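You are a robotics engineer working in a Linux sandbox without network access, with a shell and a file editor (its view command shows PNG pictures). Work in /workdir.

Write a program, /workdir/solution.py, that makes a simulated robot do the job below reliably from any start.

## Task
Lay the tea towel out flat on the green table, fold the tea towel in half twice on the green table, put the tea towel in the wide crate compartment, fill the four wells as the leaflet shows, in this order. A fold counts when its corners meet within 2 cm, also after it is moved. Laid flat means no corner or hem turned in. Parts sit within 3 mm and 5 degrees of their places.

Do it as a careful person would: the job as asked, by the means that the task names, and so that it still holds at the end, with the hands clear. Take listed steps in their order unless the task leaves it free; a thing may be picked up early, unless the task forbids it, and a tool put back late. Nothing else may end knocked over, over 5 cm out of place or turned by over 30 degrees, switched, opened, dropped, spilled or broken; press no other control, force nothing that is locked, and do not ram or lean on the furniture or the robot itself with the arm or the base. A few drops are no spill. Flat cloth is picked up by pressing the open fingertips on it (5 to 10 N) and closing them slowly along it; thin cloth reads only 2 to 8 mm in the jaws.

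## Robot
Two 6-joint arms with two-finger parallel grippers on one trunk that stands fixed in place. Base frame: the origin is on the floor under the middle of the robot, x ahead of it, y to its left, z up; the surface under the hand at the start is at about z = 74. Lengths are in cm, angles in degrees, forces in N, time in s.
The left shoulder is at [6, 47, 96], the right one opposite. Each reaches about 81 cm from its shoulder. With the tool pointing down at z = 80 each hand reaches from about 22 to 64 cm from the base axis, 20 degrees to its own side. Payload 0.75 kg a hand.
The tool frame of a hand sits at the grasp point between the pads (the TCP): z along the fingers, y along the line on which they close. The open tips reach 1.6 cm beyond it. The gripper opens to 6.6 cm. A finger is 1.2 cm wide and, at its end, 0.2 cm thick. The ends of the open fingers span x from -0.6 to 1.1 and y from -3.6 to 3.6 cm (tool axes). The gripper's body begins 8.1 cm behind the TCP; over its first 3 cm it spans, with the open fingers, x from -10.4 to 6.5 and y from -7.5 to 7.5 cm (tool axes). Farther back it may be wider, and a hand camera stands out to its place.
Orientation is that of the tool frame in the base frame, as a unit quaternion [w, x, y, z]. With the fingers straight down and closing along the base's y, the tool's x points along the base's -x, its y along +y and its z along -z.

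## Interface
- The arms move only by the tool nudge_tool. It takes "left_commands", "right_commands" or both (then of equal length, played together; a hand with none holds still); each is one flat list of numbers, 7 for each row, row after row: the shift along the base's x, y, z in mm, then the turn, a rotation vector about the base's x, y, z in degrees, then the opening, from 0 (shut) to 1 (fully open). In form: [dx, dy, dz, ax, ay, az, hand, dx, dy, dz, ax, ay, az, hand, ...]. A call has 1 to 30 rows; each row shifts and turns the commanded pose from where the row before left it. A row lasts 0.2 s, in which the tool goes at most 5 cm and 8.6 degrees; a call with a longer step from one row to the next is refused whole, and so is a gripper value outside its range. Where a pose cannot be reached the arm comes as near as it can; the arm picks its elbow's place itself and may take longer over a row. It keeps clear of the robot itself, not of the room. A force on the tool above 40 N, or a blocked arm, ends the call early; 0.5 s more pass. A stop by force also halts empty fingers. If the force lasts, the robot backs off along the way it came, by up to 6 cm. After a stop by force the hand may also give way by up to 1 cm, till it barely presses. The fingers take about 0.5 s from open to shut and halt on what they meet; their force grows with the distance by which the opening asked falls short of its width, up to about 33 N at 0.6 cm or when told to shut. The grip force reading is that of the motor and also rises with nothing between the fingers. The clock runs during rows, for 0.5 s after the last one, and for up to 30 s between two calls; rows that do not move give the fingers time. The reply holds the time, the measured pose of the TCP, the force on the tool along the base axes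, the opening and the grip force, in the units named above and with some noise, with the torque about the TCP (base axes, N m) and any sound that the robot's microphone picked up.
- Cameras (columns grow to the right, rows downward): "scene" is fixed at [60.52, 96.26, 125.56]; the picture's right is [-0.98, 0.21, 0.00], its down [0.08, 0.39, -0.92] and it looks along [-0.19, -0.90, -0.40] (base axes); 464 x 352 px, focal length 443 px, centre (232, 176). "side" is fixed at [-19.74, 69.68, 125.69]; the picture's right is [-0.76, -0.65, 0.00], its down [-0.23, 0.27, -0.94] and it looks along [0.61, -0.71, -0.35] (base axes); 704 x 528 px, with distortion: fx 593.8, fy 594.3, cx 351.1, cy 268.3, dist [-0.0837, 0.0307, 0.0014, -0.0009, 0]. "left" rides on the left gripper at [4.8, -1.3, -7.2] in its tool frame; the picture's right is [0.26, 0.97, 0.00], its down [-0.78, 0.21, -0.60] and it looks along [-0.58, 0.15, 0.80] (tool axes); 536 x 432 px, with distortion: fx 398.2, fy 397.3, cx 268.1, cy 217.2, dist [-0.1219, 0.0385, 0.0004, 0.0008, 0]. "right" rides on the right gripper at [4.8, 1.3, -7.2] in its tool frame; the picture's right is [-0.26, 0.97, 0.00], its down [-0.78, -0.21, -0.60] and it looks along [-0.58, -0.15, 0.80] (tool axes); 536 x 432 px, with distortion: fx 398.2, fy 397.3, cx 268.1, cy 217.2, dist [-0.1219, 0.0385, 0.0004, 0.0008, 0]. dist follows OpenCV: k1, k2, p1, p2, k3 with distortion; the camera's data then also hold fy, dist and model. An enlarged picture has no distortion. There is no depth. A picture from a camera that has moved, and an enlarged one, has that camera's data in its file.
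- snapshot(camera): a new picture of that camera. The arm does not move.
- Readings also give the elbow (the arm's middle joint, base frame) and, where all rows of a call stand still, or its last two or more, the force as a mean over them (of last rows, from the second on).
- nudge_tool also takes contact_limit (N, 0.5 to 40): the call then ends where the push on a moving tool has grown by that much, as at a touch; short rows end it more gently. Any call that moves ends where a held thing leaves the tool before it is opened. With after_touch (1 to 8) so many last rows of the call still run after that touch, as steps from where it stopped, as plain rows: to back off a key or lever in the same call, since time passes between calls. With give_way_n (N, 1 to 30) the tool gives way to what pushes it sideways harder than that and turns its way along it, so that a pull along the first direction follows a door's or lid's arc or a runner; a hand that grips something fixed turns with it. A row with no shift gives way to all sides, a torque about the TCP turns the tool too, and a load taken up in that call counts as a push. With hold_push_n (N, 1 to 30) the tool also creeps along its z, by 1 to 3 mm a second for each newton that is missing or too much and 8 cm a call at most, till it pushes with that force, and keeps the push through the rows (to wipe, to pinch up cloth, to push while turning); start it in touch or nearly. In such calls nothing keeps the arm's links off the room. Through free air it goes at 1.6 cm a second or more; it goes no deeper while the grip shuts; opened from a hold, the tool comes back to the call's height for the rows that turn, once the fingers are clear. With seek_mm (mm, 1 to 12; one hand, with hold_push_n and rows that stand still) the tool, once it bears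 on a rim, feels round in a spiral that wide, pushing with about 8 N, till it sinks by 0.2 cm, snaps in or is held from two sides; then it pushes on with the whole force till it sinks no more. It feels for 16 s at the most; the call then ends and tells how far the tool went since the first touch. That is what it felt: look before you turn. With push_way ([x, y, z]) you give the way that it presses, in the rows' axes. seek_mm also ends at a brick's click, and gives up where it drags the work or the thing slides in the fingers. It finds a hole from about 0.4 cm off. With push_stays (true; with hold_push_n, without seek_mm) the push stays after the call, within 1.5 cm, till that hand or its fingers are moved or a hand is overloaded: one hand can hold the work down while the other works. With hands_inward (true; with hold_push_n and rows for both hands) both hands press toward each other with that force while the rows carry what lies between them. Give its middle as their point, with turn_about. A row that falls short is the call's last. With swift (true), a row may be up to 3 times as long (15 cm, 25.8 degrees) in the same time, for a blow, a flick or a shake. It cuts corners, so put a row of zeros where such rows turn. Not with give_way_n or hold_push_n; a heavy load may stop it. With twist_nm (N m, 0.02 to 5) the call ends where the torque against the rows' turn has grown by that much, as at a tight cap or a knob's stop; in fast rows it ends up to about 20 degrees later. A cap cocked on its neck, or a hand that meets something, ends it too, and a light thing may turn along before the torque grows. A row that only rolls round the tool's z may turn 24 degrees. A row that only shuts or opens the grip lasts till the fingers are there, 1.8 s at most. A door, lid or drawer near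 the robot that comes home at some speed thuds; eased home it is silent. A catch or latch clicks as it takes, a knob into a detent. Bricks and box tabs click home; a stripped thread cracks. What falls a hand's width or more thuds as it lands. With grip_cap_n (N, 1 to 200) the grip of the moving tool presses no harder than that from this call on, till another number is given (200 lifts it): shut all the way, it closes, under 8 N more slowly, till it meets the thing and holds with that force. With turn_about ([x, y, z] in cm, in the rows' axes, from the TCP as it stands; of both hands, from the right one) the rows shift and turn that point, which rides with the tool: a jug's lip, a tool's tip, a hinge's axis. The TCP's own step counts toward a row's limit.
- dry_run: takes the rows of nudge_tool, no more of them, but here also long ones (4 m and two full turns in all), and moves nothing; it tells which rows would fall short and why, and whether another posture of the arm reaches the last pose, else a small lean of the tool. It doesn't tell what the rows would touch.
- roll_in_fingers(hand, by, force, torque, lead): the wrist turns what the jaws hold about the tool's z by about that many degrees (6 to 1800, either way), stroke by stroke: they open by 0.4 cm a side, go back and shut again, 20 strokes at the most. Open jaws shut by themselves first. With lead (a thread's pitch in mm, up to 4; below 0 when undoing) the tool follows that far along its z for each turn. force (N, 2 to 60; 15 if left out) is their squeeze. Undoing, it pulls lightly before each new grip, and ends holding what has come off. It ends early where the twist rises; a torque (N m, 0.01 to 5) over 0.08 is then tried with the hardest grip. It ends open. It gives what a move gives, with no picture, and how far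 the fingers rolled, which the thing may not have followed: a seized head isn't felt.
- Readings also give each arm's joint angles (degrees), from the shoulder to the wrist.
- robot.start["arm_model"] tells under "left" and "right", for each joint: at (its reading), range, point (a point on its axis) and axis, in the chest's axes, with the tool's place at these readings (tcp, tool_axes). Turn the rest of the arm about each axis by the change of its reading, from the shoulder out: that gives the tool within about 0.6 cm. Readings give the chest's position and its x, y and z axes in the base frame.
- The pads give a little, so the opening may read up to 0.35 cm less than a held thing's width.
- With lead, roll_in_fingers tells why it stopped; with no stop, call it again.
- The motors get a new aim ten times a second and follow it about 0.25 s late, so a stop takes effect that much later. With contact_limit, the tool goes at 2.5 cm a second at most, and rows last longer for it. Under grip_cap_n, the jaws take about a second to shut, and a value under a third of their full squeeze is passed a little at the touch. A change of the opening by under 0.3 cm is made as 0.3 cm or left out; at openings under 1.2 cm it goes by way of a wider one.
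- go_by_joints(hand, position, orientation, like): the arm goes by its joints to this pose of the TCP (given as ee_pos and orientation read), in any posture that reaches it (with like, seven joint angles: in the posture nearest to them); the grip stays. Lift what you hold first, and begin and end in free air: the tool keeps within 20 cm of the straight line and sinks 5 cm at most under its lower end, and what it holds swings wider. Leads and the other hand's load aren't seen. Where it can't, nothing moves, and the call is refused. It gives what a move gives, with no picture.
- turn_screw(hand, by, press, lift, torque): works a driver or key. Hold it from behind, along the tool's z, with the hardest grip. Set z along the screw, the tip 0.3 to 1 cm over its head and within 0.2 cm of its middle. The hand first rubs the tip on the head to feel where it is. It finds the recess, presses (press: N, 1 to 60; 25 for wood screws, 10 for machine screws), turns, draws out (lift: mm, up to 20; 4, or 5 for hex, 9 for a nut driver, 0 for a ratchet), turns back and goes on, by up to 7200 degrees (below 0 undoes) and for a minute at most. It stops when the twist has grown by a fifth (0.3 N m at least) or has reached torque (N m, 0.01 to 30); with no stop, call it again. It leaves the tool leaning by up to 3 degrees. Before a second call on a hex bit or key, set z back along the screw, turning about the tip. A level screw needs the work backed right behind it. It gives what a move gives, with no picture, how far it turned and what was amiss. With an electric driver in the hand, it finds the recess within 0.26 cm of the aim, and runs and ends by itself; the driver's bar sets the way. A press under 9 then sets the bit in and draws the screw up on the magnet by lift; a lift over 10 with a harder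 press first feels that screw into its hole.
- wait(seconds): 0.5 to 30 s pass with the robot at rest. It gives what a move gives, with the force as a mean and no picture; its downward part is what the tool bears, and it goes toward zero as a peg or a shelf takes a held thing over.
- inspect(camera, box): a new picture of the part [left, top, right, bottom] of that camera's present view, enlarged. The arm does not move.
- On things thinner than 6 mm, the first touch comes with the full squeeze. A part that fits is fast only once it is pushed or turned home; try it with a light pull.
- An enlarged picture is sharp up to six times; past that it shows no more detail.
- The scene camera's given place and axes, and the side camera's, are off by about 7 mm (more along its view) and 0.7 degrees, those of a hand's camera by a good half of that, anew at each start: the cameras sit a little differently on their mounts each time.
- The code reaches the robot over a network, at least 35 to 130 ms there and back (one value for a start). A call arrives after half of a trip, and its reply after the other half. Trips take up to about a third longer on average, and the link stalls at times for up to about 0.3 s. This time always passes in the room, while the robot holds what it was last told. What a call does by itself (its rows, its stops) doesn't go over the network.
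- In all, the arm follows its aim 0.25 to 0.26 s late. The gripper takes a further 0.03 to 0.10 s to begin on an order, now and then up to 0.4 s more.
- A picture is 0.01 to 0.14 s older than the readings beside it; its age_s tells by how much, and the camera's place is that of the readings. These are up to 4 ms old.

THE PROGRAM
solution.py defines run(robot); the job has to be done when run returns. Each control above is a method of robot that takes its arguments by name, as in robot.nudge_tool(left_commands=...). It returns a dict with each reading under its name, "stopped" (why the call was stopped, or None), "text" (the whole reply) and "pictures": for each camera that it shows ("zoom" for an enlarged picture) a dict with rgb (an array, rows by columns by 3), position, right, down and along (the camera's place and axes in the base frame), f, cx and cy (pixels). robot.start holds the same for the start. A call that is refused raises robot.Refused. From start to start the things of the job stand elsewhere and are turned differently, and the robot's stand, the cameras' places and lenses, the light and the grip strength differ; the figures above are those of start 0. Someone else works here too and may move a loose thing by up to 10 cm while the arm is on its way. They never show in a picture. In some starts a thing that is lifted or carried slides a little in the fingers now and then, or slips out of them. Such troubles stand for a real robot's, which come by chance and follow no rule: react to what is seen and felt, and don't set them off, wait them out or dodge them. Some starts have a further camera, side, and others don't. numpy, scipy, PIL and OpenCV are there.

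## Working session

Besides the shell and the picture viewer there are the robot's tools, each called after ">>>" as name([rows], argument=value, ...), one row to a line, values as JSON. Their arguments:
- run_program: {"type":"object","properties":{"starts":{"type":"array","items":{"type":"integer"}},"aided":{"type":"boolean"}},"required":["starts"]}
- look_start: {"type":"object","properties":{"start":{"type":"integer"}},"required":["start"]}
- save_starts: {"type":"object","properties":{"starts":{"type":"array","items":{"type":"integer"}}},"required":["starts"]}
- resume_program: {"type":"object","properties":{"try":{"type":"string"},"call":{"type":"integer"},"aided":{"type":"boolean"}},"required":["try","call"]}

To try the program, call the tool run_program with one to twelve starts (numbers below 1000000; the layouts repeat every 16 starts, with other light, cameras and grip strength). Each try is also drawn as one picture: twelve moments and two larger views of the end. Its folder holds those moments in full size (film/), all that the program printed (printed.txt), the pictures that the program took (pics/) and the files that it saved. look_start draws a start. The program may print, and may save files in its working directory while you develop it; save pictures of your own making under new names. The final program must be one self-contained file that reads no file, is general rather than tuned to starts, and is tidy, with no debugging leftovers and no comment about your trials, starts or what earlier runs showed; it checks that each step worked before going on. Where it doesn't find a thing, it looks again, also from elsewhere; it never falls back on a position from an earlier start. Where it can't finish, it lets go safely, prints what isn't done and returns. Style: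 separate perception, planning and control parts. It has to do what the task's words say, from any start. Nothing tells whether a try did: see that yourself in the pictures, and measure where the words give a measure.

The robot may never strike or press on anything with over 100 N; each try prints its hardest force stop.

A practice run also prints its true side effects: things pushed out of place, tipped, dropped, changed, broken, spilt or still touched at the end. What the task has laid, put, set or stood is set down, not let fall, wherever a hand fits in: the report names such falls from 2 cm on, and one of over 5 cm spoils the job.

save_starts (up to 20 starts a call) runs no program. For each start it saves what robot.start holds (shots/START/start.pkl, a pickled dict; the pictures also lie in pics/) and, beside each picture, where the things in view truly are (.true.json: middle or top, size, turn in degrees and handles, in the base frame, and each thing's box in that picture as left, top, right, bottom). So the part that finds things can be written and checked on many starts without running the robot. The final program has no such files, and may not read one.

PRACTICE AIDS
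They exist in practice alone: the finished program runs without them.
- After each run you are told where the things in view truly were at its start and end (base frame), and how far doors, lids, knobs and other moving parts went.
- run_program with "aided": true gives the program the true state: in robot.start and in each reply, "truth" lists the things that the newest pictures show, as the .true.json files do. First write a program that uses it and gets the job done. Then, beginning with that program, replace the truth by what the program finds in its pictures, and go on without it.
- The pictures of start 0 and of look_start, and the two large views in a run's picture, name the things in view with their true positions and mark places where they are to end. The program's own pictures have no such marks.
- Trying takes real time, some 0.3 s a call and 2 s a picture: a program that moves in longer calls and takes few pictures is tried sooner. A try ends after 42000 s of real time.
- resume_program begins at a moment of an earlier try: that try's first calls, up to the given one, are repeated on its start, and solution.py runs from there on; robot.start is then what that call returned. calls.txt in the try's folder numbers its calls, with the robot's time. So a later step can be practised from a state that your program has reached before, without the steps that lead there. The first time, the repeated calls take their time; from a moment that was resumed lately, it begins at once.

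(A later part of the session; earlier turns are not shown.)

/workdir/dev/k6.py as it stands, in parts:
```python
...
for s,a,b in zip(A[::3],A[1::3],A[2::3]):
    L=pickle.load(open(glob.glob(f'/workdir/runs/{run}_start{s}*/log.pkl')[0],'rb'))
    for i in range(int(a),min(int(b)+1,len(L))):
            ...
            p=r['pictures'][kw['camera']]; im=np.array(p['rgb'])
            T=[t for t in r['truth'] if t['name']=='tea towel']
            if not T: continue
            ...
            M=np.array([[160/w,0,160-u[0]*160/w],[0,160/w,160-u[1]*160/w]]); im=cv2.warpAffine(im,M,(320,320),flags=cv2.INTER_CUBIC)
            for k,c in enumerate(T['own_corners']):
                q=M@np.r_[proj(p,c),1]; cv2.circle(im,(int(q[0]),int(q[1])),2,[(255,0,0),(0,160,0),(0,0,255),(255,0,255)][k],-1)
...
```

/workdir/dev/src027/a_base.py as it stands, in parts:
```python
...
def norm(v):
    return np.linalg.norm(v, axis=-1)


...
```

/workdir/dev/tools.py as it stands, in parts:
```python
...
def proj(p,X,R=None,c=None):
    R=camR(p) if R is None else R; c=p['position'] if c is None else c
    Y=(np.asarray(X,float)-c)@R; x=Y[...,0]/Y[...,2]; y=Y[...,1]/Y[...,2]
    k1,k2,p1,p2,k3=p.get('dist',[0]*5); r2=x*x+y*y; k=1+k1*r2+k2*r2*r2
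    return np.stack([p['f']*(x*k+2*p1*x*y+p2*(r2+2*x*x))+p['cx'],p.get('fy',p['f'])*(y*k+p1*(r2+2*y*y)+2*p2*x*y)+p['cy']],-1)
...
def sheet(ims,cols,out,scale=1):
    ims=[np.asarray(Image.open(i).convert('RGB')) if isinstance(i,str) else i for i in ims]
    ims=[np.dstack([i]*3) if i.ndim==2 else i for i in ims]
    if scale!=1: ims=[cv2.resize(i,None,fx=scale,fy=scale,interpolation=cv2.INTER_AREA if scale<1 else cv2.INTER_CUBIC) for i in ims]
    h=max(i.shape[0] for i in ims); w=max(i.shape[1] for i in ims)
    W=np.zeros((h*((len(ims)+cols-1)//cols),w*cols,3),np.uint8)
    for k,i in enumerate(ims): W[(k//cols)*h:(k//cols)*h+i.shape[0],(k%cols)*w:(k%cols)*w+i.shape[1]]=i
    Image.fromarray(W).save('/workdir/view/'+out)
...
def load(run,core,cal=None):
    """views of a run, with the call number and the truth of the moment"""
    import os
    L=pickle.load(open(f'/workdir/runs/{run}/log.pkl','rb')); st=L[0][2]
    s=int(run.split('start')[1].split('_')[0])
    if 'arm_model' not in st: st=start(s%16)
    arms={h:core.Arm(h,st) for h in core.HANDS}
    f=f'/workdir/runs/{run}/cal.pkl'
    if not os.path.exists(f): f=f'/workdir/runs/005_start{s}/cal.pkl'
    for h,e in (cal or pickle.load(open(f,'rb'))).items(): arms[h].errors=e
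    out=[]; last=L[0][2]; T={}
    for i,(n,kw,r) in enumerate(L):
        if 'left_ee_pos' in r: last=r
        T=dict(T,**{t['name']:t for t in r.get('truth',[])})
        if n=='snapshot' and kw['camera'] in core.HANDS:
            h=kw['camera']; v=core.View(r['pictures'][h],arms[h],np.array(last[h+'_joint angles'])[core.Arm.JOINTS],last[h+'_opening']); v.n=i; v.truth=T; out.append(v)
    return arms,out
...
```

View /workdir/view/a.png

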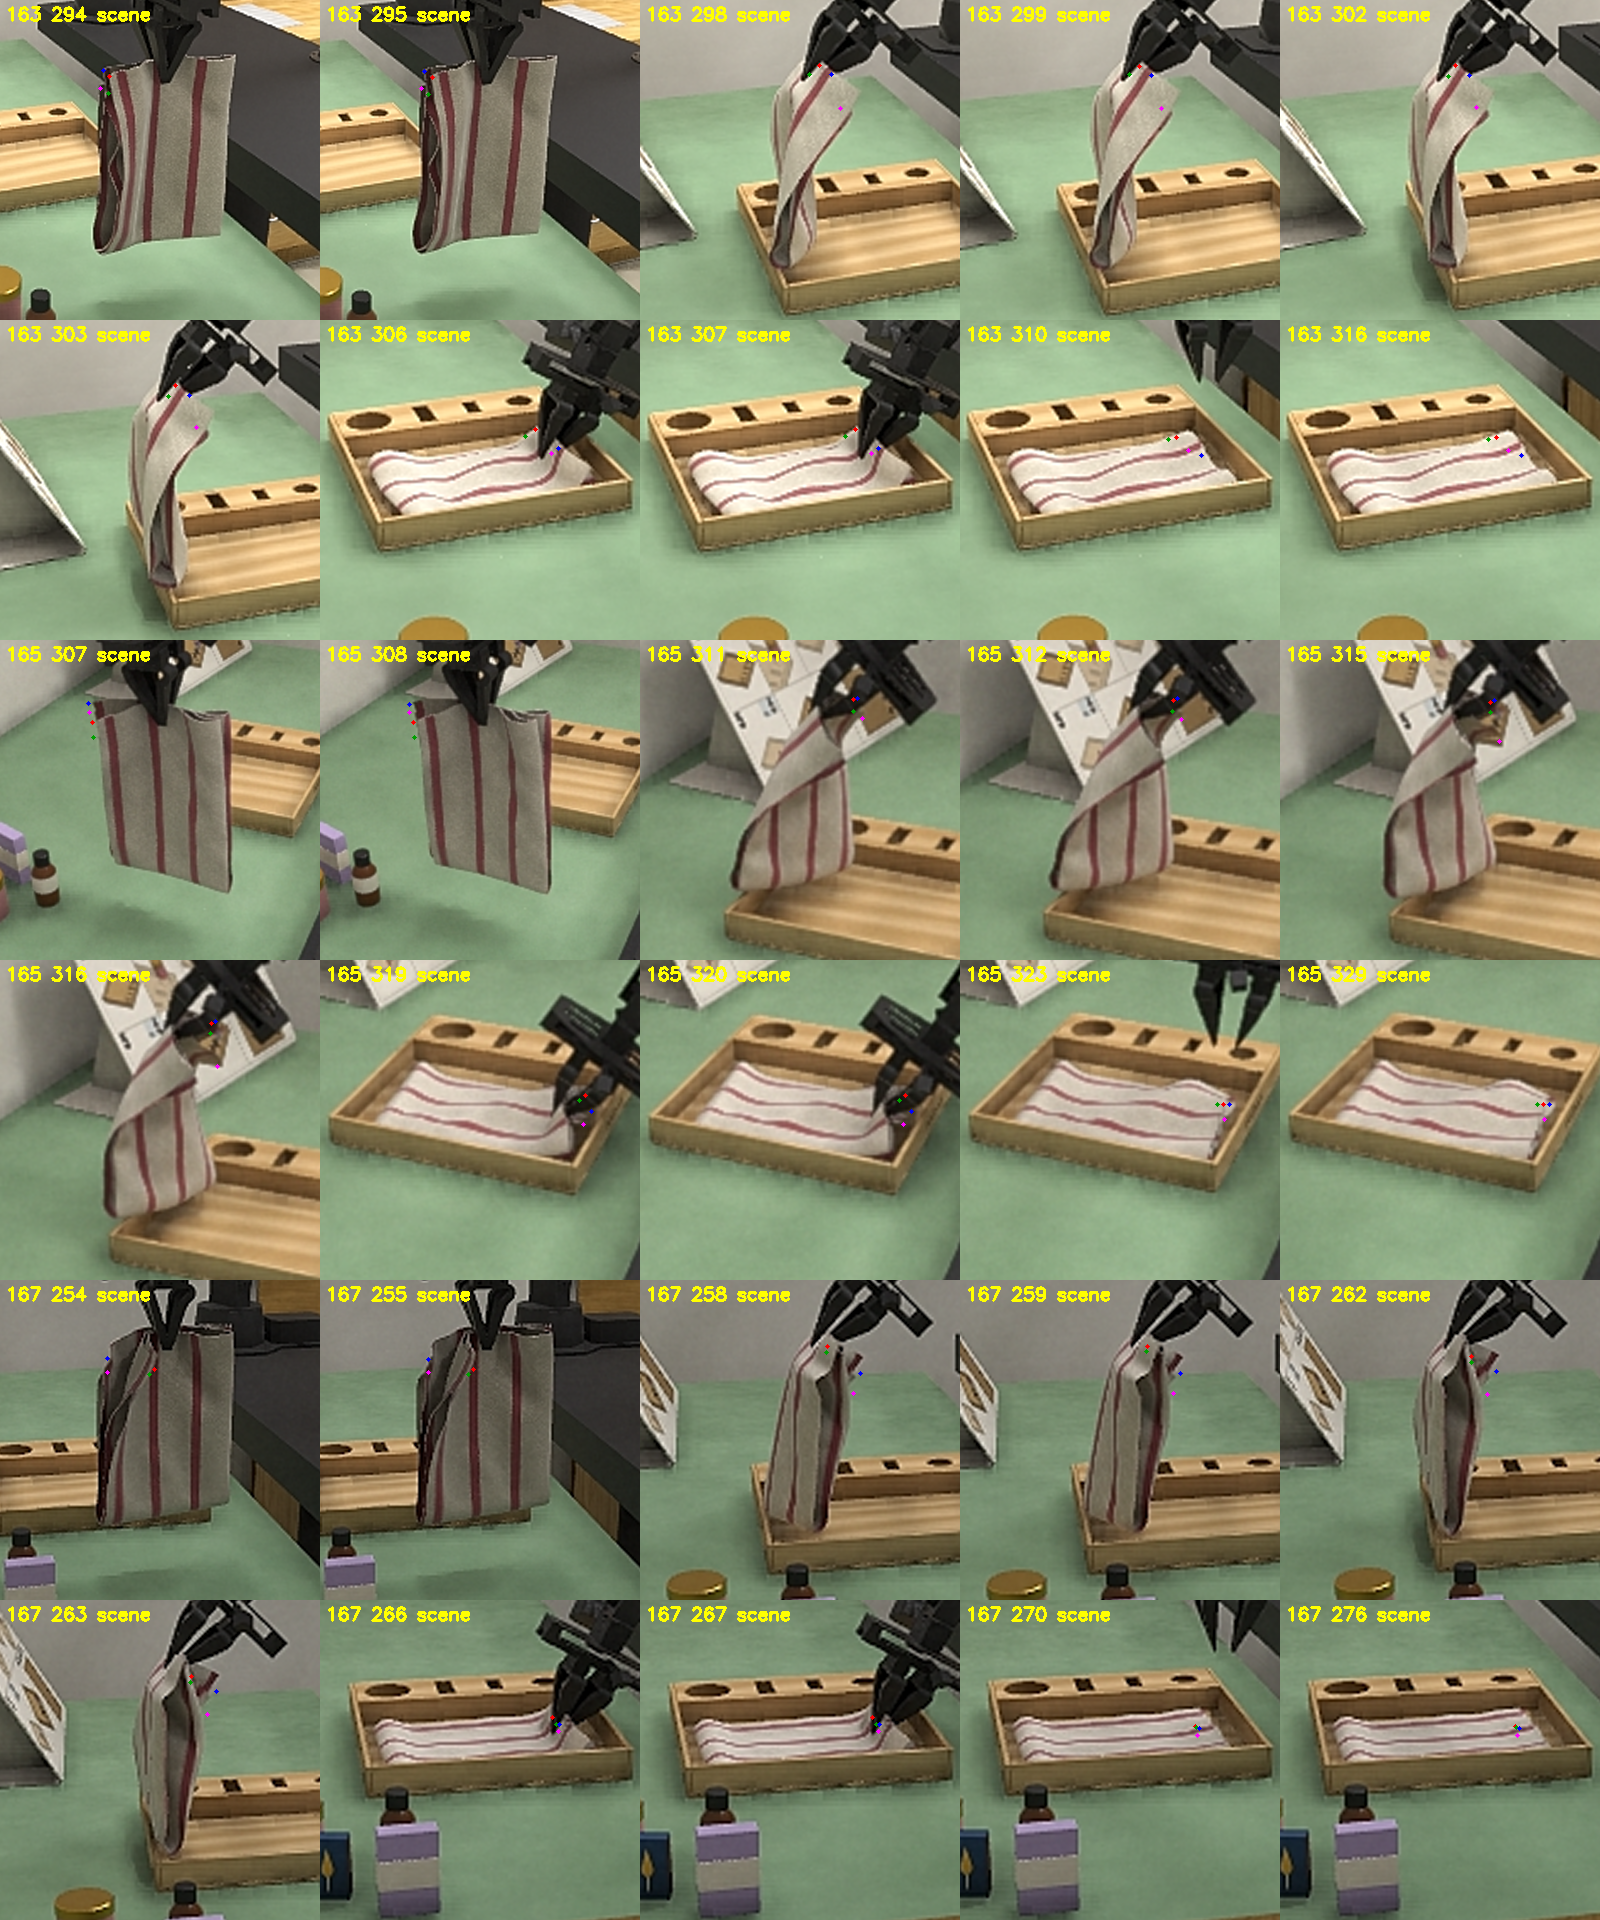

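```bash
cd /workdir/dev; cat > g3.py <<'E'
"""gaps along the pipeline"""
import sys,re,ast,glob,numpy as np
np.set_printoptions(precision=1,suppress=True,linewidth=200)
for s in sys.argv[2:]:
    L=open(glob.glob(f'/workdir/runs/{sys.argv[1]}_start{s}*/dev.txt')[0]).read().splitlines(); last=None
    for i,l in enumerate(L):
        m=re.search(r'open \S+ top \S+ (\[\[.*\]\])',l)
        if m: last=np.array(ast.literal_eval(m.group(1)))
        tag=None
        if 'MISMATCH' in l: tag='fold1'
        if 'DONE fold_across' in l: tag='fold2'
        if '] crate open' in l: tag='crate'
        m=re.search(r'taken l .* op (\S+) F (.*)',l)
        if m: print(s,'   taken',m.group(1),m.group(2))
        if tag:
            C=last; o=np.argsort(C[:,2]); g=[np.linalg.norm(C[i]-C[j]) for i in range(4) for j in range(i)]
            if tag=='fold1': print(s,tag,C[1]-C[0],C[2]-C[3])
            else: print(s,tag,*(f'c{k}{C[k]-C.mean(0)}' for k in o),'max %.1f'%max(g))
E
python3 g3.py 027 160 162 163 164 165 166 167 168 171 173
```

```text
160 fold1 [-0.4  0.9  0.1] [-0.2  0.4  0.2]
160    taken 0.26 [-0.9  0.  -2. ]
160 fold2 c0[-0.2 -0.2 -0.2] c1[-0.5  0.3 -0.1] c2[ 0.2 -0.2  0. ] c3[0.5 0.2 0.2] max 1.0
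162 fold1 [2.3 1.1 0.3] [-0.7  0.1  0.1]
162 fold1 [-0.4  0.6  0. ] [-0.6  0.2  0. ]
162    taken 0.28 [ 2.8  3.7 -6.5]
162 fold2 c0[ 0.1 -0.1 -0.3] c1[-0.5  0.4 -0.3] c2[ 0.  -0.4  0.3] c3[0.4 0.1 0.5] max 1.2
162    taken 0.38 [ 0.8  2.  -4.3]
162 crate c3[-0.6  0.5 -0.5] c2[-0.7  0.  -0.4] c0[0.5 0.  0.4] c1[ 0.8 -0.6  0.5] max 2.0
163 fold1 [-0.2  1.2  0. ] [-0.4  0.2  0.5]
163    taken 1.1 [ 2.8  3.7 -5.3]
163 fold2 c0[ 0.2 -0.7 -0.4] c1[-0.1  0.3 -0.4] c3[-0.2  1.   0.2] c2[ 0.2 -0.5  0.5] max 1.8
163    taken 0.41 [ 1.9  1.8 -5.5]
163 crate c3[-0.3  0.8 -0.4] c2[-1.2  2.7 -0.4] c1[ 1.2 -1.8  0.2] c0[ 0.2 -1.7  0.5] max 5.1
164 fold1 [-0.2  0.7  1. ] [-0.4 -0.6  0.6]
164    taken 0.24 [ 1.4  1.9 -4.8]
164 fold2 c0[ 0.3 -0.4 -0.2] c1[ 0. -0. -0.] c2[-0.3  0.3 -0. ] c3[0.  0.2 0.2] max 0.9
164    taken 0.43 [ 1.   0.6 -3.9]
164 crate c3[-0.1 -0.1 -0.3] c2[-0.  -0.5 -0.1] c1[0.3 0.2 0.1] c0[-0.2  0.5  0.2] max 1.1
165 fold1 [-0.4  0.8  0.2] [-0.3  0.4  0.8]
165    taken 1.29 [ 2.7  2.7 -5.3]
165 fold2 c0[ 0.3 -0.6 -0.2] c1[-0.1  0.2 -0.1] c2[ 0.2 -0.6 -0.1] c3[-0.3  0.8  0.5] max 1.7
165    taken 0.4 [ 4.6  4.2 -6.1]
165 crate c3[-0.8  2.1 -0.2] c1[ 1.  -0.8 -0.1] c0[ 0.2 -0.5  0.2] c2[-0.5 -0.7  0.2] max 3.5
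166 fold1 [-0.2  0.7  0.1] [-0.3  0.4  0. ]
166    taken 0.24 [ 3.6  2.6 -7.1]
166 fold2 c0[ 0.1 -0.8 -0.5] c1[-0.1 -0.2 -0.5] c2[-0.3 -0.4  0. ] c3[0.2 1.2 0.9] max 2.4
166    taken 0.39 [ 4.2  2.2 -6.9]
166 crate c3[-0.  -0.1 -0.6] c2[-0.6 -0.4 -0.5] c1[ 0.9  0.1 -0.1] c0[-0.1  0.3  1.1] max 1.8
167 fold1 [-0.3  0.4  0.1] [-0.4  0.2  0.9]
167    taken 0.25 [ 2.4  2.2 -7.8]
167 fold2 c0[ 0.1 -0.3 -0.5] c1[-0.2 -0.  -0.1] c2[-0.2 -0.1  0.1] c3[0.2 0.4 0.6] max 1.3
167    taken 0.38 [ 3.7  2.8 -7.7]
167 crate c3[-0.   0.3 -0.7] c2[-0.3 -0.2  0. ] c1[ 0.1 -0.   0.2] c0[ 0.3 -0.   0.3] max 1.1
168 fold1 [ 1.6 -0.5  0. ] [ 1.6 -0.5 -0.2]
168    taken 1.04 [ 3.7  2.2 -6.6]
168 fold2 c3[-0.9 -0.2 -0.3] c2[ 0.6 -0.6 -0.3] c0[-0.5 -0.5  0.3] c1[0.8 1.2 0.4] max 2.3
168    taken 0.84 [ 2.6  2.  -6.1]
168 crate c3[ 6.8 -9.2 -1.1] c1[-0.8  1.1 -1. ] c2[ 0.9  0.4 -1. ] c0[-6.8  7.8  3. ] max 22.2
171 fold1 [-0.6  0.4  0. ] [-0.3 -0.4  0. ]
171    taken 0.26 [ 2.9  0.4 -4.7]
171 fold2 c0[ 0.1 -0.5 -0.4] c1[-0.5 -0.1 -0.4] c2[0.  0.4 0.3] c3[0.3 0.2 0.4] max 1.2
171    taken 0.4 [-2.5 -0.1  0.8]
171 crate c3[-0.1  0.4 -0.2] c2[ 0.1 -0.1 -0.2] c1[ 0.1 -0.4  0. ] c0[-0.1  0.2  0.2] max 0.8
173 fold1 [-0.3  1.4  0.9] [-0.6  0.4  0.3]
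173    taken 0.27 [ 3.9  2.  -8.5]
173 fold2 c0[-0.4 -0.2 -0.6] c2[ 0.4 -0.6 -0.3] c1[-0.9  1.1  0.3] c3[ 0.8 -0.1  0.7] max 2.2
173    taken 0.38 [ 4.5  2.6 -7.2]
173 crate c1[ 1.9 -2.2 -0.3] c3[-1.2  5.2 -0.3] c2[-0.8 -1.2  0.2] c0[ 0.1 -1.7  0.5] max 8.0
```

```bash
cd /workdir/dev; cat > k7.py <<'E'
"""k7.py RUN tag halfwidth corner starts: last fixed-camera and hand pictures before a tag, zoomed on a corner"""
from tools import *
import sys,re
run,tag,hw,ck=sys.argv[1],sys.argv[2],float(sys.argv[3]),int(sys.argv[4]); ims=[]
for s in sys.argv[5:]:
    d=glob.glob(f'/workdir/runs/{run}_start{s}*')[0]
    L=pickle.load(open(d+'/log.pkl','rb'))
    n=[int(re.match(r'\[(\d+)',l).group(1)) for l in open(d+'/dev.txt') if tag in l][-1]
    C=[t for t in L[n][2]['truth'] if t['name']=='tea towel'][0]['own_corners'] if 'truth' in L[n][2] else None
    got=[]
    for cams in (('scene',),('side',),('left','right')):
        best=None
        for i in range(n,n-8,-1):
            nm,kw,r=L[i]
            if nm=='snapshot' and kw['camera'] in cams:
                p=r['pictures'][kw['camera']]; u=proj(p,C[ck])
                e=np.linalg.norm(u-[p['cx'],p['cy']])
                if best is None or e<best[0]: best=(e,i,p,u)
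        if best is None: ims.append(np.zeros((260,260,3),np.uint8)); continue
        e,i,p,u=best; w=p['f']*hw/np.linalg.norm(np.array(C[ck])-p['position'])
        M=np.array([[130/w,0,130-u[0]*130/w],[0,130/w,130-u[1]*130/w]]); im=cv2.warpAffine(np.array(p['rgb']),M,(260,260),flags=cv2.INTER_CUBIC)
        cv2.putText(im,f'{s} {i}',(5,20),0,.6,(255,255,0),2); ims.append(im)
sheet(ims,6,'a.png'); print(len(ims))
E
python3 k7.py 027 "DONE fold_across" 9 3 163 165 166 173 168 167
```

```text
18
```

View /workdir/view/a.png

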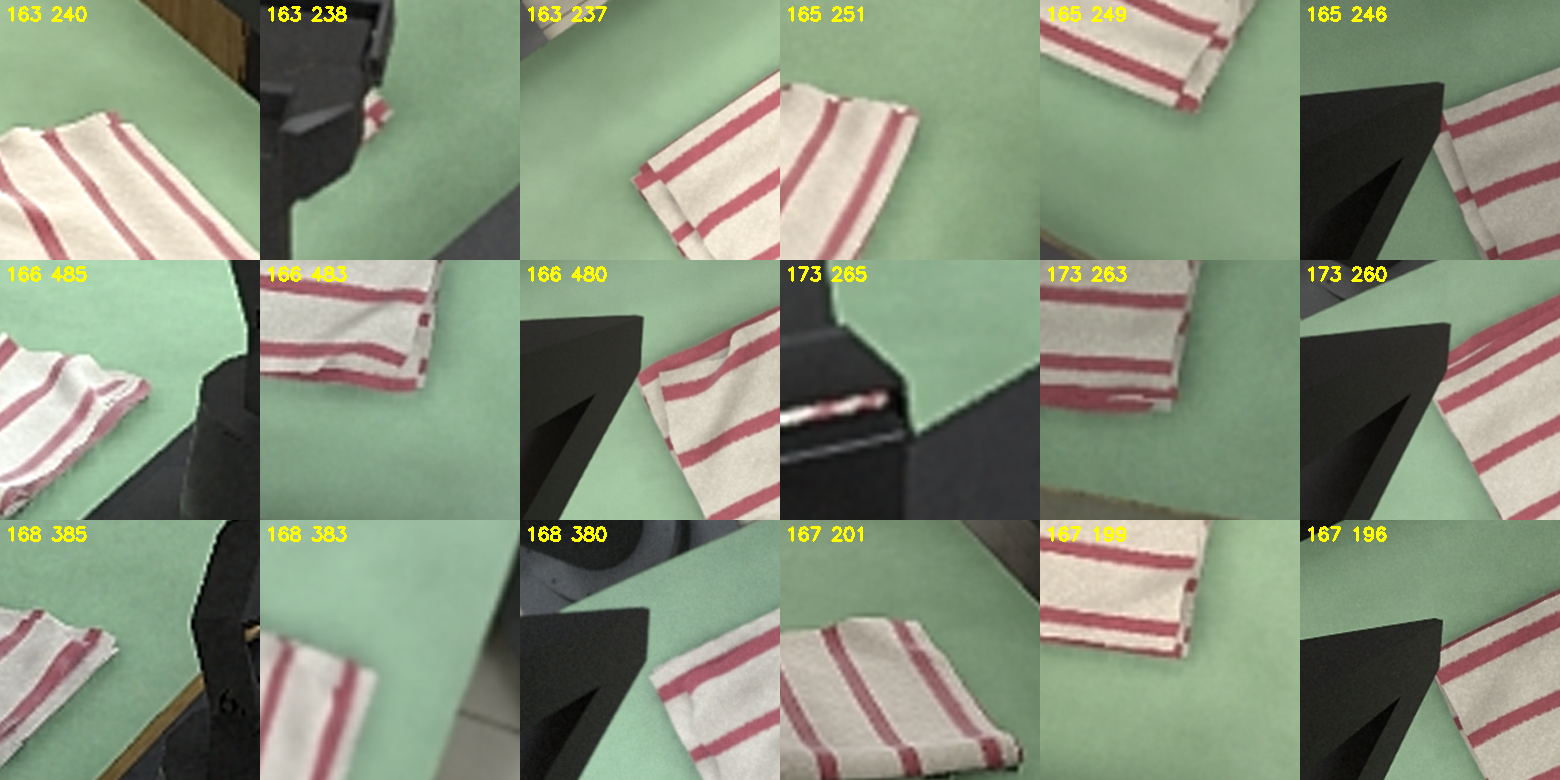

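```bash
cd /workdir/dev; python3 - <<'E'
from tools import *
import re
ims=[]
for s in (163,165,168,160,164,167):
    d=f'/workdir/runs/027_start{s}'; L=pickle.load(open(d+'/log.pkl','rb'))
    n=[int(re.match(r'\[(\d+)',l).group(1)) for l in open(d+'/dev.txt') if 'taken l' in l][0]
    print(s,[(L[i][2]['left_opening'],round(L[i][2]['left_finger_force'])) for i in range(n-2,n+11) if L[i][0]=='nudge_tool'])
    for i in range(n,n-12,-1):
        T=[t for t in L[i][2].get('truth',[]) if t['name']=='tea towel']
        if T and L[i][1].get('camera')=='scene': print('   ',T[0]['own_corners']); break
    ims.append(np.array(L[n+1][2]['pictures']['left']['rgb']))
sheet(ims,3,'a.png')
E
```

```text
163 [(6.18, 0), (1.1, 32), (1.1, 32), (1.1, 32), (1.1, 32), (1.1, 32), (0.85, 27), (0.84, 26), (1.58, 0), (1.58, 0), (6.58, 0)]
    [[31.0, 13.4, 74.1], [30.8, 14.5, 74.1], [31.1, 58.2, 71.6], [31.5, 58.0, 71.5]]
165 [(6.19, 0), (1.29, 20), (1.29, 20), (1.27, 20), (1.27, 20), (1.27, 21), (0.25, 22), (0.27, 22), (1.56, 0), (1.56, 0), (6.59, 0)]
    [[33.1, 12.9, 74.1], [32.7, 13.7, 74.3], [29.0, 58.8, 73.0], [29.2, 57.8, 72.4]]
168 [(6.2, 0), (1.04, 27), (1.04, 27), (1.0, 26), (1.0, 27), (1.0, 27), (0.28, 6), (0.28, 6), (1.56, 0), (1.56, 0), (6.6, 0)]
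    [[30.6, 43.2, 72.5], [32.2, 42.9, 72.6], [33.2, -2.1, 74.1], [31.6, -1.7, 74.3]]
160 [(6.19, 0), (0.26, 7), (0.26, 6), (0.26, 7), (0.26, 7), (0.26, 6), (0.26, 7), (0.26, 6), (1.59, 0), (1.59, 0), (6.58, 0)]
    [[31.4, 2.5, 74.1], [31.0, 3.5, 74.2], [30.2, 48.6, 73.7], [30.4, 47.9, 73.1]]
164 [(6.19, 0), (0.24, 33), (0.24, 33), (0.24, 33), (0.24, 33), (0.24, 33), (0.24, 33), (0.24, 33), (1.56, 0), (1.56, 0), (6.6, 0)]
    [[32.0, 2.8, 74.1], [31.8, 3.5, 75.1], [30.4, 48.1, 74.4], [30.7, 48.4, 73.1]]
167 [(6.2, 0), (0.25, 30), (0.25, 30), (0.25, 30), (0.25, 30), (0.25, 30), (0.25, 30), (0.25, 30), (1.6, 0), (1.6, 0), (6.6, 0)]
    [[30.8, 3.0, 74.1], [30.6, 3.3, 74.2], [30.4, 48.9, 73.6], [30.8, 48.3, 72.7]]
```

View /workdir/view/a.png

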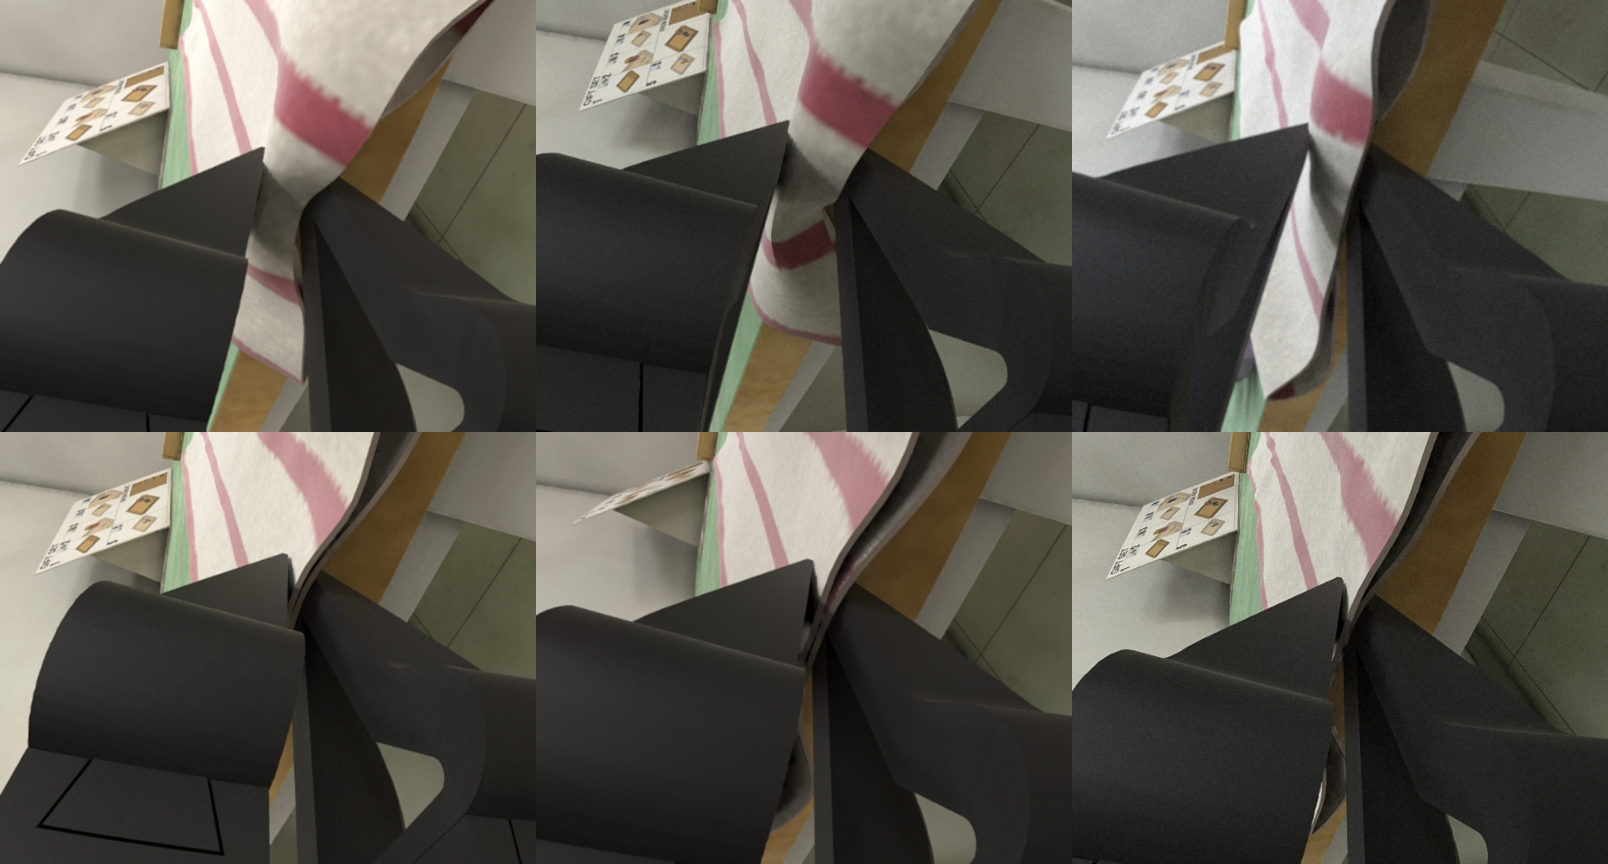

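```bash
cd /workdir/runs; echo 164; grep -e found -e ' put ' -e FAIL -e crate\ \\[ 027_start164/dev.txt | cut -c1-190; echo 171;  awk '/STAGE fill_well small|STAGE fill_well oil|STAGE fill_well bottle/{f=1} f' 027_start171/dev.txt | cut -c1-170 | head -50; grep STAGE 027_start171/dev.txt | tail -2
```

```text
164
[30 30s 110r] crate [ 42.33 -43.85  75.8 ] 0.7349084345646915 leaflet [ 72.09 -47.8   87.8 ] edges 20.1 46.19999999999856
[30 30s 110r] found candle tin [64.4, 16.4, 76.8] yaw -4.0 tilt 0 est err [-0.39  0.54  0.  ] dyaw 1 up 1
[30 30s 110r] found wax melt bar [56.0, 16.7, 77.7] yaw 164.0 tilt 0 est err [-0.24  0.51  0.05] dyaw 0 up 1
[30 30s 110r] found matchbox [50.9, 38.7, 76.8] yaw 65.0 tilt 0 est err [-0.59  0.47  0.  ] dyaw 1 up 1
[30 30s 110r] found oil bottle [30.1, 7.4, 77.8] yaw 166.0 tilt 0 est err [-0.24  0.12  0.  ] dyaw 18 up 1
[44 59s 167r] put True matchbox [54.4, 40.7, 76.8] yaw 89.0 tilt 0 est err [-0.4  1.   0. ] dyaw 1 up 1
[58 79s 211r] put True wax melt bar [54.6, 33.1, 77.7] yaw 164.0 tilt 0 est err [-0.6   0.6   0.05] dyaw 1 up 1
[60 81s 217r] FAILURE the candle tin is not where it was ['clear_table', 'shift', 'transfer', 'pick']
[66 88s 231r] refound candle tin [73.8, 15.6, 76.8] yaw 0.0 tilt 0 est err [-0.35  0.71  0.  ] dyaw -3 up 1
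[67 88s 231r] put False candle tin [73.8, 15.6, 76.8] yaw 0.0 tilt 0 est err [-13.3  22.1   0. ] dyaw 45 up 1
[79 110s 281r] put True oil bottle [61.0, 37.2, 77.8] yaw -137.0 tilt 0 est err [-0.5  0.5  0. ] dyaw 17 up 1
[305 463s 2574r] in crate [358.6000000000001, 0.0]
[328 494s 2735r] FAILURE there is no way to move the candle tin ['practice', 'main', 'run', 'fill_well', 'shift']
171
[483 683s 3085r] STAGE fill_well oil bottle
[490 695s 3112r] picked oil bottle [63.0, 30.9, 77.8] yaw -156.0 tilt 0 est err [ 0.51 -0.67  0.  ] dyaw 81 up 1
[490 695s 3112r] grip l tip [63.78 30.21 76.56] err [ 0.27 -0.02  0.04] op 3.08 F [-1.1 -0.6  2.2]
[496 704s 3141r] put True oil bottle [31.4, 0.3, 77.8] yaw 159.0 tilt 0 est err [ 0.6 -0.3  0. ] dyaw 81 up 1
[498 708s 3151r] wells [ 41.51 -43.76  75.9 ] 1.1876417841322955 share 0.90
[506 721s 3179r] picked oil bottle [31.3, 0.4, 77.8] yaw 159.0 tilt 0 est err [ 0.4  -0.14  0.  ] dyaw 81 up 1
[506 721s 3179r] grip r tip [31.75  0.29 77.76] err [0.05 0.03 0.04] op 3.08 F [5.7 8.  5. ]
[509 727s 3196r] held shift [-0.21 -0.11 -0.19] [ 0.   0.3 -0. ]
[514 731s 3211r] over well r tip [ 31.79 -54.6   82.02] err [-0.36  0.06 -0.27] op 3.08 F [3.  0.1 1.8]
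[515 731s 3211r] hover oil bottle [32.0, -54.6, 81.8] yaw 86.0 tilt 1 
[516 733s 3216r] sunk r tip [ 32.69 -54.81  80.98] err [ 0.54 -0.15  0.39] op 3.08 F [ 1.5  0.3 13.4]
[517 734s 3224r] sunk r tip [ 32.69 -54.87  79.86] err [ 0.54 -0.21  0.52] op 3.08 F [ 4.2  0.8 15.7]
[517 734s 3224r] down r tip [ 32.69 -54.87  79.86] err [ 0.54 -0.21  0.52] op 3.08 F [ 4.2  0.8 15.7]
[521 738s 3234r] put True oil bottle [32.8, -54.7, 80.4] yaw 87.0 tilt 23 est err [-0.82  0.19 -1.15] dyaw 79 up 1
[524 742s 3244r] seated? False
[524 742s 3244r] final oil bottle [32.8, -54.7, 80.4] yaw 87.0 tilt 23 
[527 744s 3248r] seated? False
[527 744s 3248r] final oil bottle [32.8, -54.7, 80.4] yaw 87.0 tilt 23 
[539 756s 3288r] FAILURE the oil bottle is not in sight ['main', 'run', 'fill_well', 'find_item']
[442 620s 2937r] STAGE fill_well matchbox
[483 683s 3085r] STAGE fill_well oil bottle
```

```bash
cd /workdir; cat src/c_things.py
```

```text
# ======================================================================================
# Perception: table, crate, leaflet and items
# ======================================================================================

class TopView:
    """A grid on a level plane, and what the views show at each of its cells."""

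    def __init__(self, views, low, high, cell, z=TABLE_Z + 0.1):
        self.low, self.cell = np.asarray(low, float), cell
        self.xy = np.dstack(np.meshgrid(*(np.arange(a, b, cell) for a, b in zip(low, high)), indexing="ij"))
        self.points = at_height(self.xy, z)
        self.pixels = {view: view.project(self.points) for view in views}

    def count(self, colour, others=()):
        """In how many of the views each cell has that colour."""
        return sum(np.round(view.share(colour, uv, others)) for view, uv in self.pixels.items())

    @cached_property
    def bare(self):
        return self.count("table") > 0

    def at(self, mask, xy):
        return ndimage.map_coordinates(mask.astype(np.uint8), ((xy - self.low) / self.cell).T, order=0, mode="nearest") > 0

    def best(self, scores):
        return self.xy[np.unravel_index(scores.argmax(), scores.shape)]

    def outside(self, blocks, margin):
        return np.all([block.distance(self.points) > margin for block in blocks], axis=0)

    def patch(self, mask, weight=1.0):
        """The connected part of a mask that weighs most, without its whiskers."""
        radius = max(1, round(0.3 / self.cell))
        labels, count = ndimage.label(grown(shrunk(mask, radius), radius + 1) & mask)
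        if count == 0:
            raise Failure("a thing is not in sight")
        return labels == 1 + np.argmax(ndimage.sum(mask * weight, labels, range(1, count + 1)))


def box_points(x, y, z):
    return np.array(list(itertools.product((-x / 2, x / 2), (-y / 2, y / 2), (-z / 2, z / 2))))


def ring_points(*rings):
    return np.array([[*along(angle) * radius, z] for radius, z in rings for angle in range(0, 360, 15)])


class Solid:
    """A thing of known shape, made of convex parts, that is placed by its outline against the table."""

    def __init__(self, *parts):
        self.parts, self.points = parts, np.vstack(parts)

    def resting(self, xy, yaw, tilt=np.eye(3)):
        return Pose(at_height(xy, TABLE_Z - (self.points @ tilt[2]).min()), rot(2, yaw) @ tilt)

    def misses(self, pose, view, rim):
        """How many pixels the rim points lie outside the outline."""
        gaps = []
        for part in self.parts:
            local = (pose.p + part @ pose.R.T - view.camera.p) @ view.camera.R
            hull = cv2.convexHull((local[:, :2] / np.maximum(local[:, 2:], 1.0)).astype(np.float32))[:, 0].astype(float)
            normals = -across(unit(np.roll(hull, -1, 0) - hull))
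            gaps.append((rim @ normals.T - (hull * normals).sum(1)).max(1))
        return np.min(gaps, axis=0) * view.focal[0] - 0.8

    def fit(self, views, pose, play=2.0):
        """Shift a pose by up to about play, and turn it about the vertical, to fit the views."""
        def moved(x):
            return Pose(pose.p + [x[0], x[1], 0], rot(2, x[2] * 10) @ pose.R)

        def residuals(x):
            return np.concatenate([self.misses(moved(x), view, rim) for view, rim in rims.items()]), 0.3

        x = np.zeros(3)
        for reach in (play, play / 2, play / 4, 0.25, 0.15):
            bands = {view: max(3.0, reach * view.focal[0] / norm(pose.p - view.camera.p)) for view in views}
            rims = {view: view.rim[abs(self.misses(moved(x), view, view.rim)) < band][::2] for view, band in bands.items()}
            for _ in range(2):
                x = robust_step(residuals, x, np.mean(list(bands.values())) / 3, np.array([play, play, 4.0]))[0]
        return moved(x)

    def silhouette(self, pose, view):
        mask = np.zeros(view.rgb.shape[:2], np.uint8)
        for part in self.parts:
            uv = view.project(pose.p + part @ pose.R.T)
            cv2.fillConvexPoly(mask, cv2.convexHull(np.round(uv).astype(np.int32)), 1)
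        return mask > 0

    def agreement(self, views, pose):
        """The share of the visible outline that has table outside it, less that with table inside."""
        outer, inner = [], []
        for view in views:
            mask, table = self.silhouette(pose, view), view.mask("table")
            play = max(2, round(0.2 * view.focal[0] / norm(pose.p - view.camera.p)))
            outer.append(table[grown(mask, play + 2) & ~grown(mask, play) & ~view.fingers])
            inner.append(table[shrunk(mask, play) & ~shrunk(mask, play + 2) & ~view.fingers])
        outer, inner = np.concatenate(outer), np.concatenate(inner)
        return outer.sum() / (len(outer) + 20) - 2 * inner.sum() / (len(inner) + 1)


class Item(Solid):
    """A thing for a well: its colour, its well in the crate's axes, and where below its top it is held."""

    def __init__(self, name, colour, well, hold, *parts):
        super().__init__(*parts)
        self.name, self.colour, self.well, self.hold = name, colour, np.array(well), hold
        self.size = np.ptp(self.points, axis=0)
        self.round = len(self.points) > 8

    def coloured(self, views, pose):
        """How many pixels within the outline have the item's colour, per view."""
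        return np.array([view.mask(self.colour)[self.silhouette(pose, view)].sum() for view in views])

    def contour(self, view, pose):
        """Points of the body that lie on its outline, and the outline's outward directions in the picture."""
        rows = []
        for part in self.parts:
            uv = view.project(pose.p + part @ pose.R.T)
            ring = cv2.convexHull(uv.astype(np.float32), returnPoints=False)[:, 0]
            for i, j in zip(ring, np.roll(ring, -1)):
                count = int(norm(uv[j] - uv[i]) / 5) + 1
                rows += [[*(part[i] + (part[j] - part[i]) * (k + 0.5) / count), *-across(unit(uv[j] - uv[i]))] for k in range(count)]
        return np.hsplit(np.array(rows), [3])

    def fit_held(self, view, pose, tool):
        """The pose in the fingers of the camera's own hand that puts the outline on the picture's edges."""
        (points, normals), pivot = self.contour(view, pose), tip_of(tool)

        def moved(x):
            turn = turn_matrix(tool.R[:, 1] * x[3])
            return Pose(pivot + turn @ (pose.p - pivot) + tool.R @ x[:3], turn @ pose.R)

        best, spread = np.zeros(4), np.array([0.6, 0.2, 0.7, 7.0])
        steps = np.array(list(itertools.product(*(np.linspace(-1, 1, count) for count in (7, 3, 5, 5)))))
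        for share, gap in ((1, 4), (0.45, 2.5), (0.2, 1.5), (0.1, 1)):
            options = best + steps * spread * share
            contrasts = view.contrast(np.array([p + points @ R.T for p, R in map(moved, options)]), normals * gap)
            best = options[np.argmax(contrasts - 0.02 * norm(options / spread) ** 2)]
        return moved(best)

    def stands_at(self, view, pose):
        """Whether the outline of the item's upper part fits the picture's edges best at this pose, and has its colour."""
        points, normals = self.contour(view, pose)
        upper = points[:, 2] > WELL_DEPTH + 0.6 - self.size[2] / 2
        shifts = at_height(list(itertools.product(np.arange(-2.1, 2.2, 0.15), repeat=2)), 0.0)
        contrasts = view.contrast(pose.p + shifts[:, None] + points[upper] @ pose.R.T, normals[upper] * 2.5)
        return norm(shifts[contrasts.argmax()]) < 0.7 and self.coloured([view], pose)[0] > 100

    def top_first(self, views, pose):
        """The pose, turned end for end if the gold lid is seen at its foot."""
        if self.colour != "gold":
            return pose
        lid = Solid(self.points[self.points[:, 2] > 0], self.points[self.points[:, 2] > 0] * [1, 1, 0.5])
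        poses = pose, Pose(pose.p, pose.R @ rot(0, 180))
        return max(poses, key=lambda p: sum(view.mask("gold")[lid.silhouette(p, view)].sum() for view in views))

    def guess(self, views, xy, tilt, yaws):
        """The resting pose near a place that covers most of the item's colour and least of the table."""
        shifts = at_height(list(itertools.product(np.arange(-4, 4.1, 0.4), repeat=2)), 0.0)
        points = np.vstack([self.points[::1 + 2 * self.round] * share for share in (0.85, 0.6, 0.3)])
        options = []
        for pose in (self.resting(xy, yaw, tilt) for yaw in yaws):
            placed = pose.p + points @ pose.R.T + shifts[:, None]
            scores = sum(view.share(self.colour, uv) - 3 * view.share("table", uv)
                         for view in views for uv in [view.project(placed)]).sum(1)
            scores = ndimage.uniform_filter(scores.reshape(21, 21), 2).ravel()
            options.append((scores.max(), Pose(pose.p + shifts[scores.argmax()], pose.R)))
        return [pose for _, pose in sorted(options, key=lambda option: -option[0])[:3]]

    def identify(self, views, xy):
        """The best pose near a place, standing or else lying, and its agreement with the views."""
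        half_turn = range(0, 180, 20)
        postures = [(np.eye(3), [0] if self.round else half_turn),
                    (rot(0, 90), range(0, 360, 20) if len(self.parts) > 1 else half_turn)]
        postures += [] if self.round else [(rot(1, 90), half_turn)]
        best = (-math.inf, None)
        for tilt, yaws in postures:
            for pose in self.guess(views, xy, tilt, yaws) if best[0] < 0.85 else []:
                pose = self.fit(views, pose, 1.0)
                best = max(best, (self.agreement(views, pose) - 0.05 * (tilt[2, 2] < 1), pose), key=lambda b: b[0])
        return best

    def find(self, views, others, near, radius):
        """The item's pose within a radius of a place, or None if no pose agrees enough with the views."""
        tops = [TopView(views, np.subtract(near[:2], radius), np.add(near[:2], radius), 0.5, TABLE_Z + z)
                for z in (0.8, 3.0, 5.2)]
        votes = sum(top.count(self.colour, others) * ~top.bare for top in tops)
        votes = ndimage.gaussian_filter(votes, 2) * (ndimage.uniform_filter(tops[0].bare.astype(float), 25) > 0.2)
        for _ in range(4):
            xy = tops[0].best(votes)
            counts = self.coloured(views, self.resting(xy, 0))
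            best = [views[i] for i in np.argsort(-counts)[:4] if counts[i] > 20]
            score, pose = self.identify(best, xy) if best and votes.max() > 0.1 else (0, None)
            if score > 0.45:
                return self.top_first(best, pose)
            votes[norm(tops[0].xy - xy) < 5] = 0
        return None


# In the order of the leaflet's steps.
ITEMS = [
    Item("candle tin", "gold", (9.6, -10.55), 1.9, ring_points((2.69, -2.8), (2.75, 2.8))),
    Item("wax melt bar", "lilac", (2.55, -10.55), 2.6, box_points(5.0, 1.8, 7.5)),
    Item("matchbox", "blue", (-3.5, -10.55), 1.8, box_points(3.6, 1.5, 5.6)),
    Item("oil bottle", "amber", (-9.75, -10.55), 3.9, ring_points((1.6, -3.8), (1.6, 1.0), (0.9, 1.9)),
         ring_points((1.0, 1.8), (1.0, 3.8))),
]
CRATE_SIZE = np.array([28.0, 28.8, 3.6])
CRATE_FLOOR_Z, WELL_DEPTH, CHAMFER = TABLE_Z + 0.5, 2.25, 0.15
COMPARTMENT, COMPARTMENT_SIZE = np.array([0.0, 3.5]), np.array([26.6, 20.4])
CRATE = Solid(box_points(*CRATE_SIZE))
LEAFLET_SIZE = np.array([19.3, 42.0, 27.6])
LEAFLET = Solid(np.array([(x, y, z) for x, z in ((-9.65, -13.8), (9.65, -13.8), (0.0, 13.8)) for y in (-21, 21)]))


def find_left_edge(top):
    """The y at which the table ends on the left."""
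    table = grown(shrunk(top.bare, 2), 2)
    rows = table[(top.xy[:, 0, 0] > 22) & (top.xy[:, 0, 0] < 60) & table.any(1)]
    if len(rows) == 0:
        raise Failure("the table's edge is not in sight")
    return float(np.percentile(top.xy[0, -1, 1] - rows[:, ::-1].argmax(1) * top.cell, 65))


def find_near_edge(top):
    """The x at which the table begins."""
    table = top.patch(top.bare)
    return float(np.percentile(top.xy[0, 0, 0] + table[:, table.any(0)].argmax(0) * top.cell, 30))


def find_crate(views, top):
    """The crate's pose; its wells lie along the side to the right."""
    wood = ndimage.uniform_filter(((top.count("wood") > 1) & ~top.bare).astype(float), CRATE_SIZE[:2] // top.cell)
    return refit_crate(views, CRATE.resting(top.best(wood), 0), 3.0)


def refit_crate(views, pose, play):
    views = [view for view in views if view.mask("wood").mean() > 0.08]
    if views:
        pose = CRATE.fit(views, pose, play)
        if CRATE.agreement(views, pose) > 0.3:
            return pose
    raise Failure("the crate is not in sight")


def in_crate(crate, xy):
    """A place that is given in the crate's axes."""
    return crate.p[:2] + crate.R[:2, :2] @ xy


def well_rim(item):
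    """Points on the inner rim of an item's well in the crate's axes, and their outward directions."""
    half = item.size[1::-1] / 2 + 0.04
    if item.round:
        outward = np.array([along(angle) for angle in range(0, 360, 12)])
        points = outward * half
    else:
        outward = np.repeat([along(angle) for angle in range(0, 360, 90)], 8, axis=0)
        points = (outward + across(outward) * np.tile(np.linspace(-0.75, 0.75, 8), 4)[:, None]) * half
    return np.c_[at_height(points + item.well, CRATE_SIZE[2] / 2 - CHAMFER), at_height(outward, 0.0)]


def align_wells(view, crate, items):
    """Fit the crate to its outline, then to the rims of these items' empty wells; also gives the share of the rims that fits."""
    for play in (2.0, 1.5):
        crate = CRATE.fit([view], CRATE.resting(crate.p, heading(crate.R[:, 0])), play)
    points, outward = np.hsplit(np.vstack([well_rim(item) for item in items]), 2)
    shade = np.log(view.smooth.sum(2) + 20)

    def pixels(shift, ways):
        local = points[:, None] + outward[:, None] * np.reshape(ways, (-1, 1))
        return view.project(crate.p + shift + local @ crate.R.T).astype(np.float32)

    def in_sight(uv):
        return view.inside(uv).all(1) & ~cv2.remap(view.fingers.astype(np.uint8), uv, None, cv2.INTER_NEAREST).any(1)

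    def contrast(shift):
        uv = pixels(shift, [-0.2, 0.2])
        return np.clip(np.diff(cv2.remap(shade, uv, None, cv2.INTER_LINEAR))[in_sight(uv)], -0.1, 0.1).sum()

    def residuals(shift):
        return ((pixels(shift, 0)[:, 0] - found) * normals).sum(1), clear / 3

    shift = max(at_height(list(itertools.product(np.arange(-1.4, 1.5, 0.2), repeat=2)), 0.0), key=contrast)
    for reach in (0.45, 0.3, 0.15):
        uv = pixels(shift, np.linspace(-reach, reach, 31))
        profile = cv2.remap(shade, uv, None, cv2.INTER_LINEAR)
        rise = profile[:, 4:] - profile[:, :-4]
        clear = in_sight(uv) & (rise.max(1) > 0.1 * reach)
        found, normals = uv[np.arange(len(uv)), rise.argmax(1) + 2], unit(uv[:, -1] - uv[:, 0])
        for _ in range(3):
            shift = robust_step(residuals, shift, 6 * reach, np.array([1.0, 1.0, 0.3]))[0]
    return Pose(crate.p + shift, crate.R), np.sum(clear & (abs(residuals(shift)[0]) < 1.5)) / max(25, in_sight(uv).sum())


def towel_in_crate(views, crate):
    """The area of cloth within the crate's wide compartment, and that on its walls."""
    centre = in_crate(crate, COMPARTMENT)
    areas = []
    for z, inner, outer in ((CRATE_FLOOR_Z + 1.0, -99, 0.0), (TABLE_Z + CRATE_SIZE[2], 0.1, 0.7)):
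        top = TopView(views, centre - 17, centre + 17, 0.2, z)
        beyond = (abs((top.xy - centre) @ crate.R[:2, :2]) - COMPARTMENT_SIZE / 2).max(-1)
        cloth = (top.count("cloth") > 0) & (top.count("wood") == 0) & ~top.bare
        areas.append((cloth & (beyond > inner) & (beyond < outer)).sum() * top.cell ** 2)
    return areas


def find_leaflet(views, top, crate):
    """The pose of the leaflet's stand, which is behind the crate."""
    x, y = top.xy[..., 0], top.xy[..., 1]
    paper = ~top.bare & (top.count("cloth") > 0) & (x > crate.p[0] + 14.5) & (x < crate.p[0] + 36) & (y < crate.p[1] + 40)
    cells = top.xy[top.patch(paper & (y > crate.p[1] - 27))]
    guess = np.percentile(cells[:, 0], 5) + LEAFLET_SIZE[0] / 2, np.percentile(cells[:, 1], 98) - LEAFLET_SIZE[1] / 2
    return LEAFLET.fit(views, LEAFLET.resting(guess, 0), 5.0)
```

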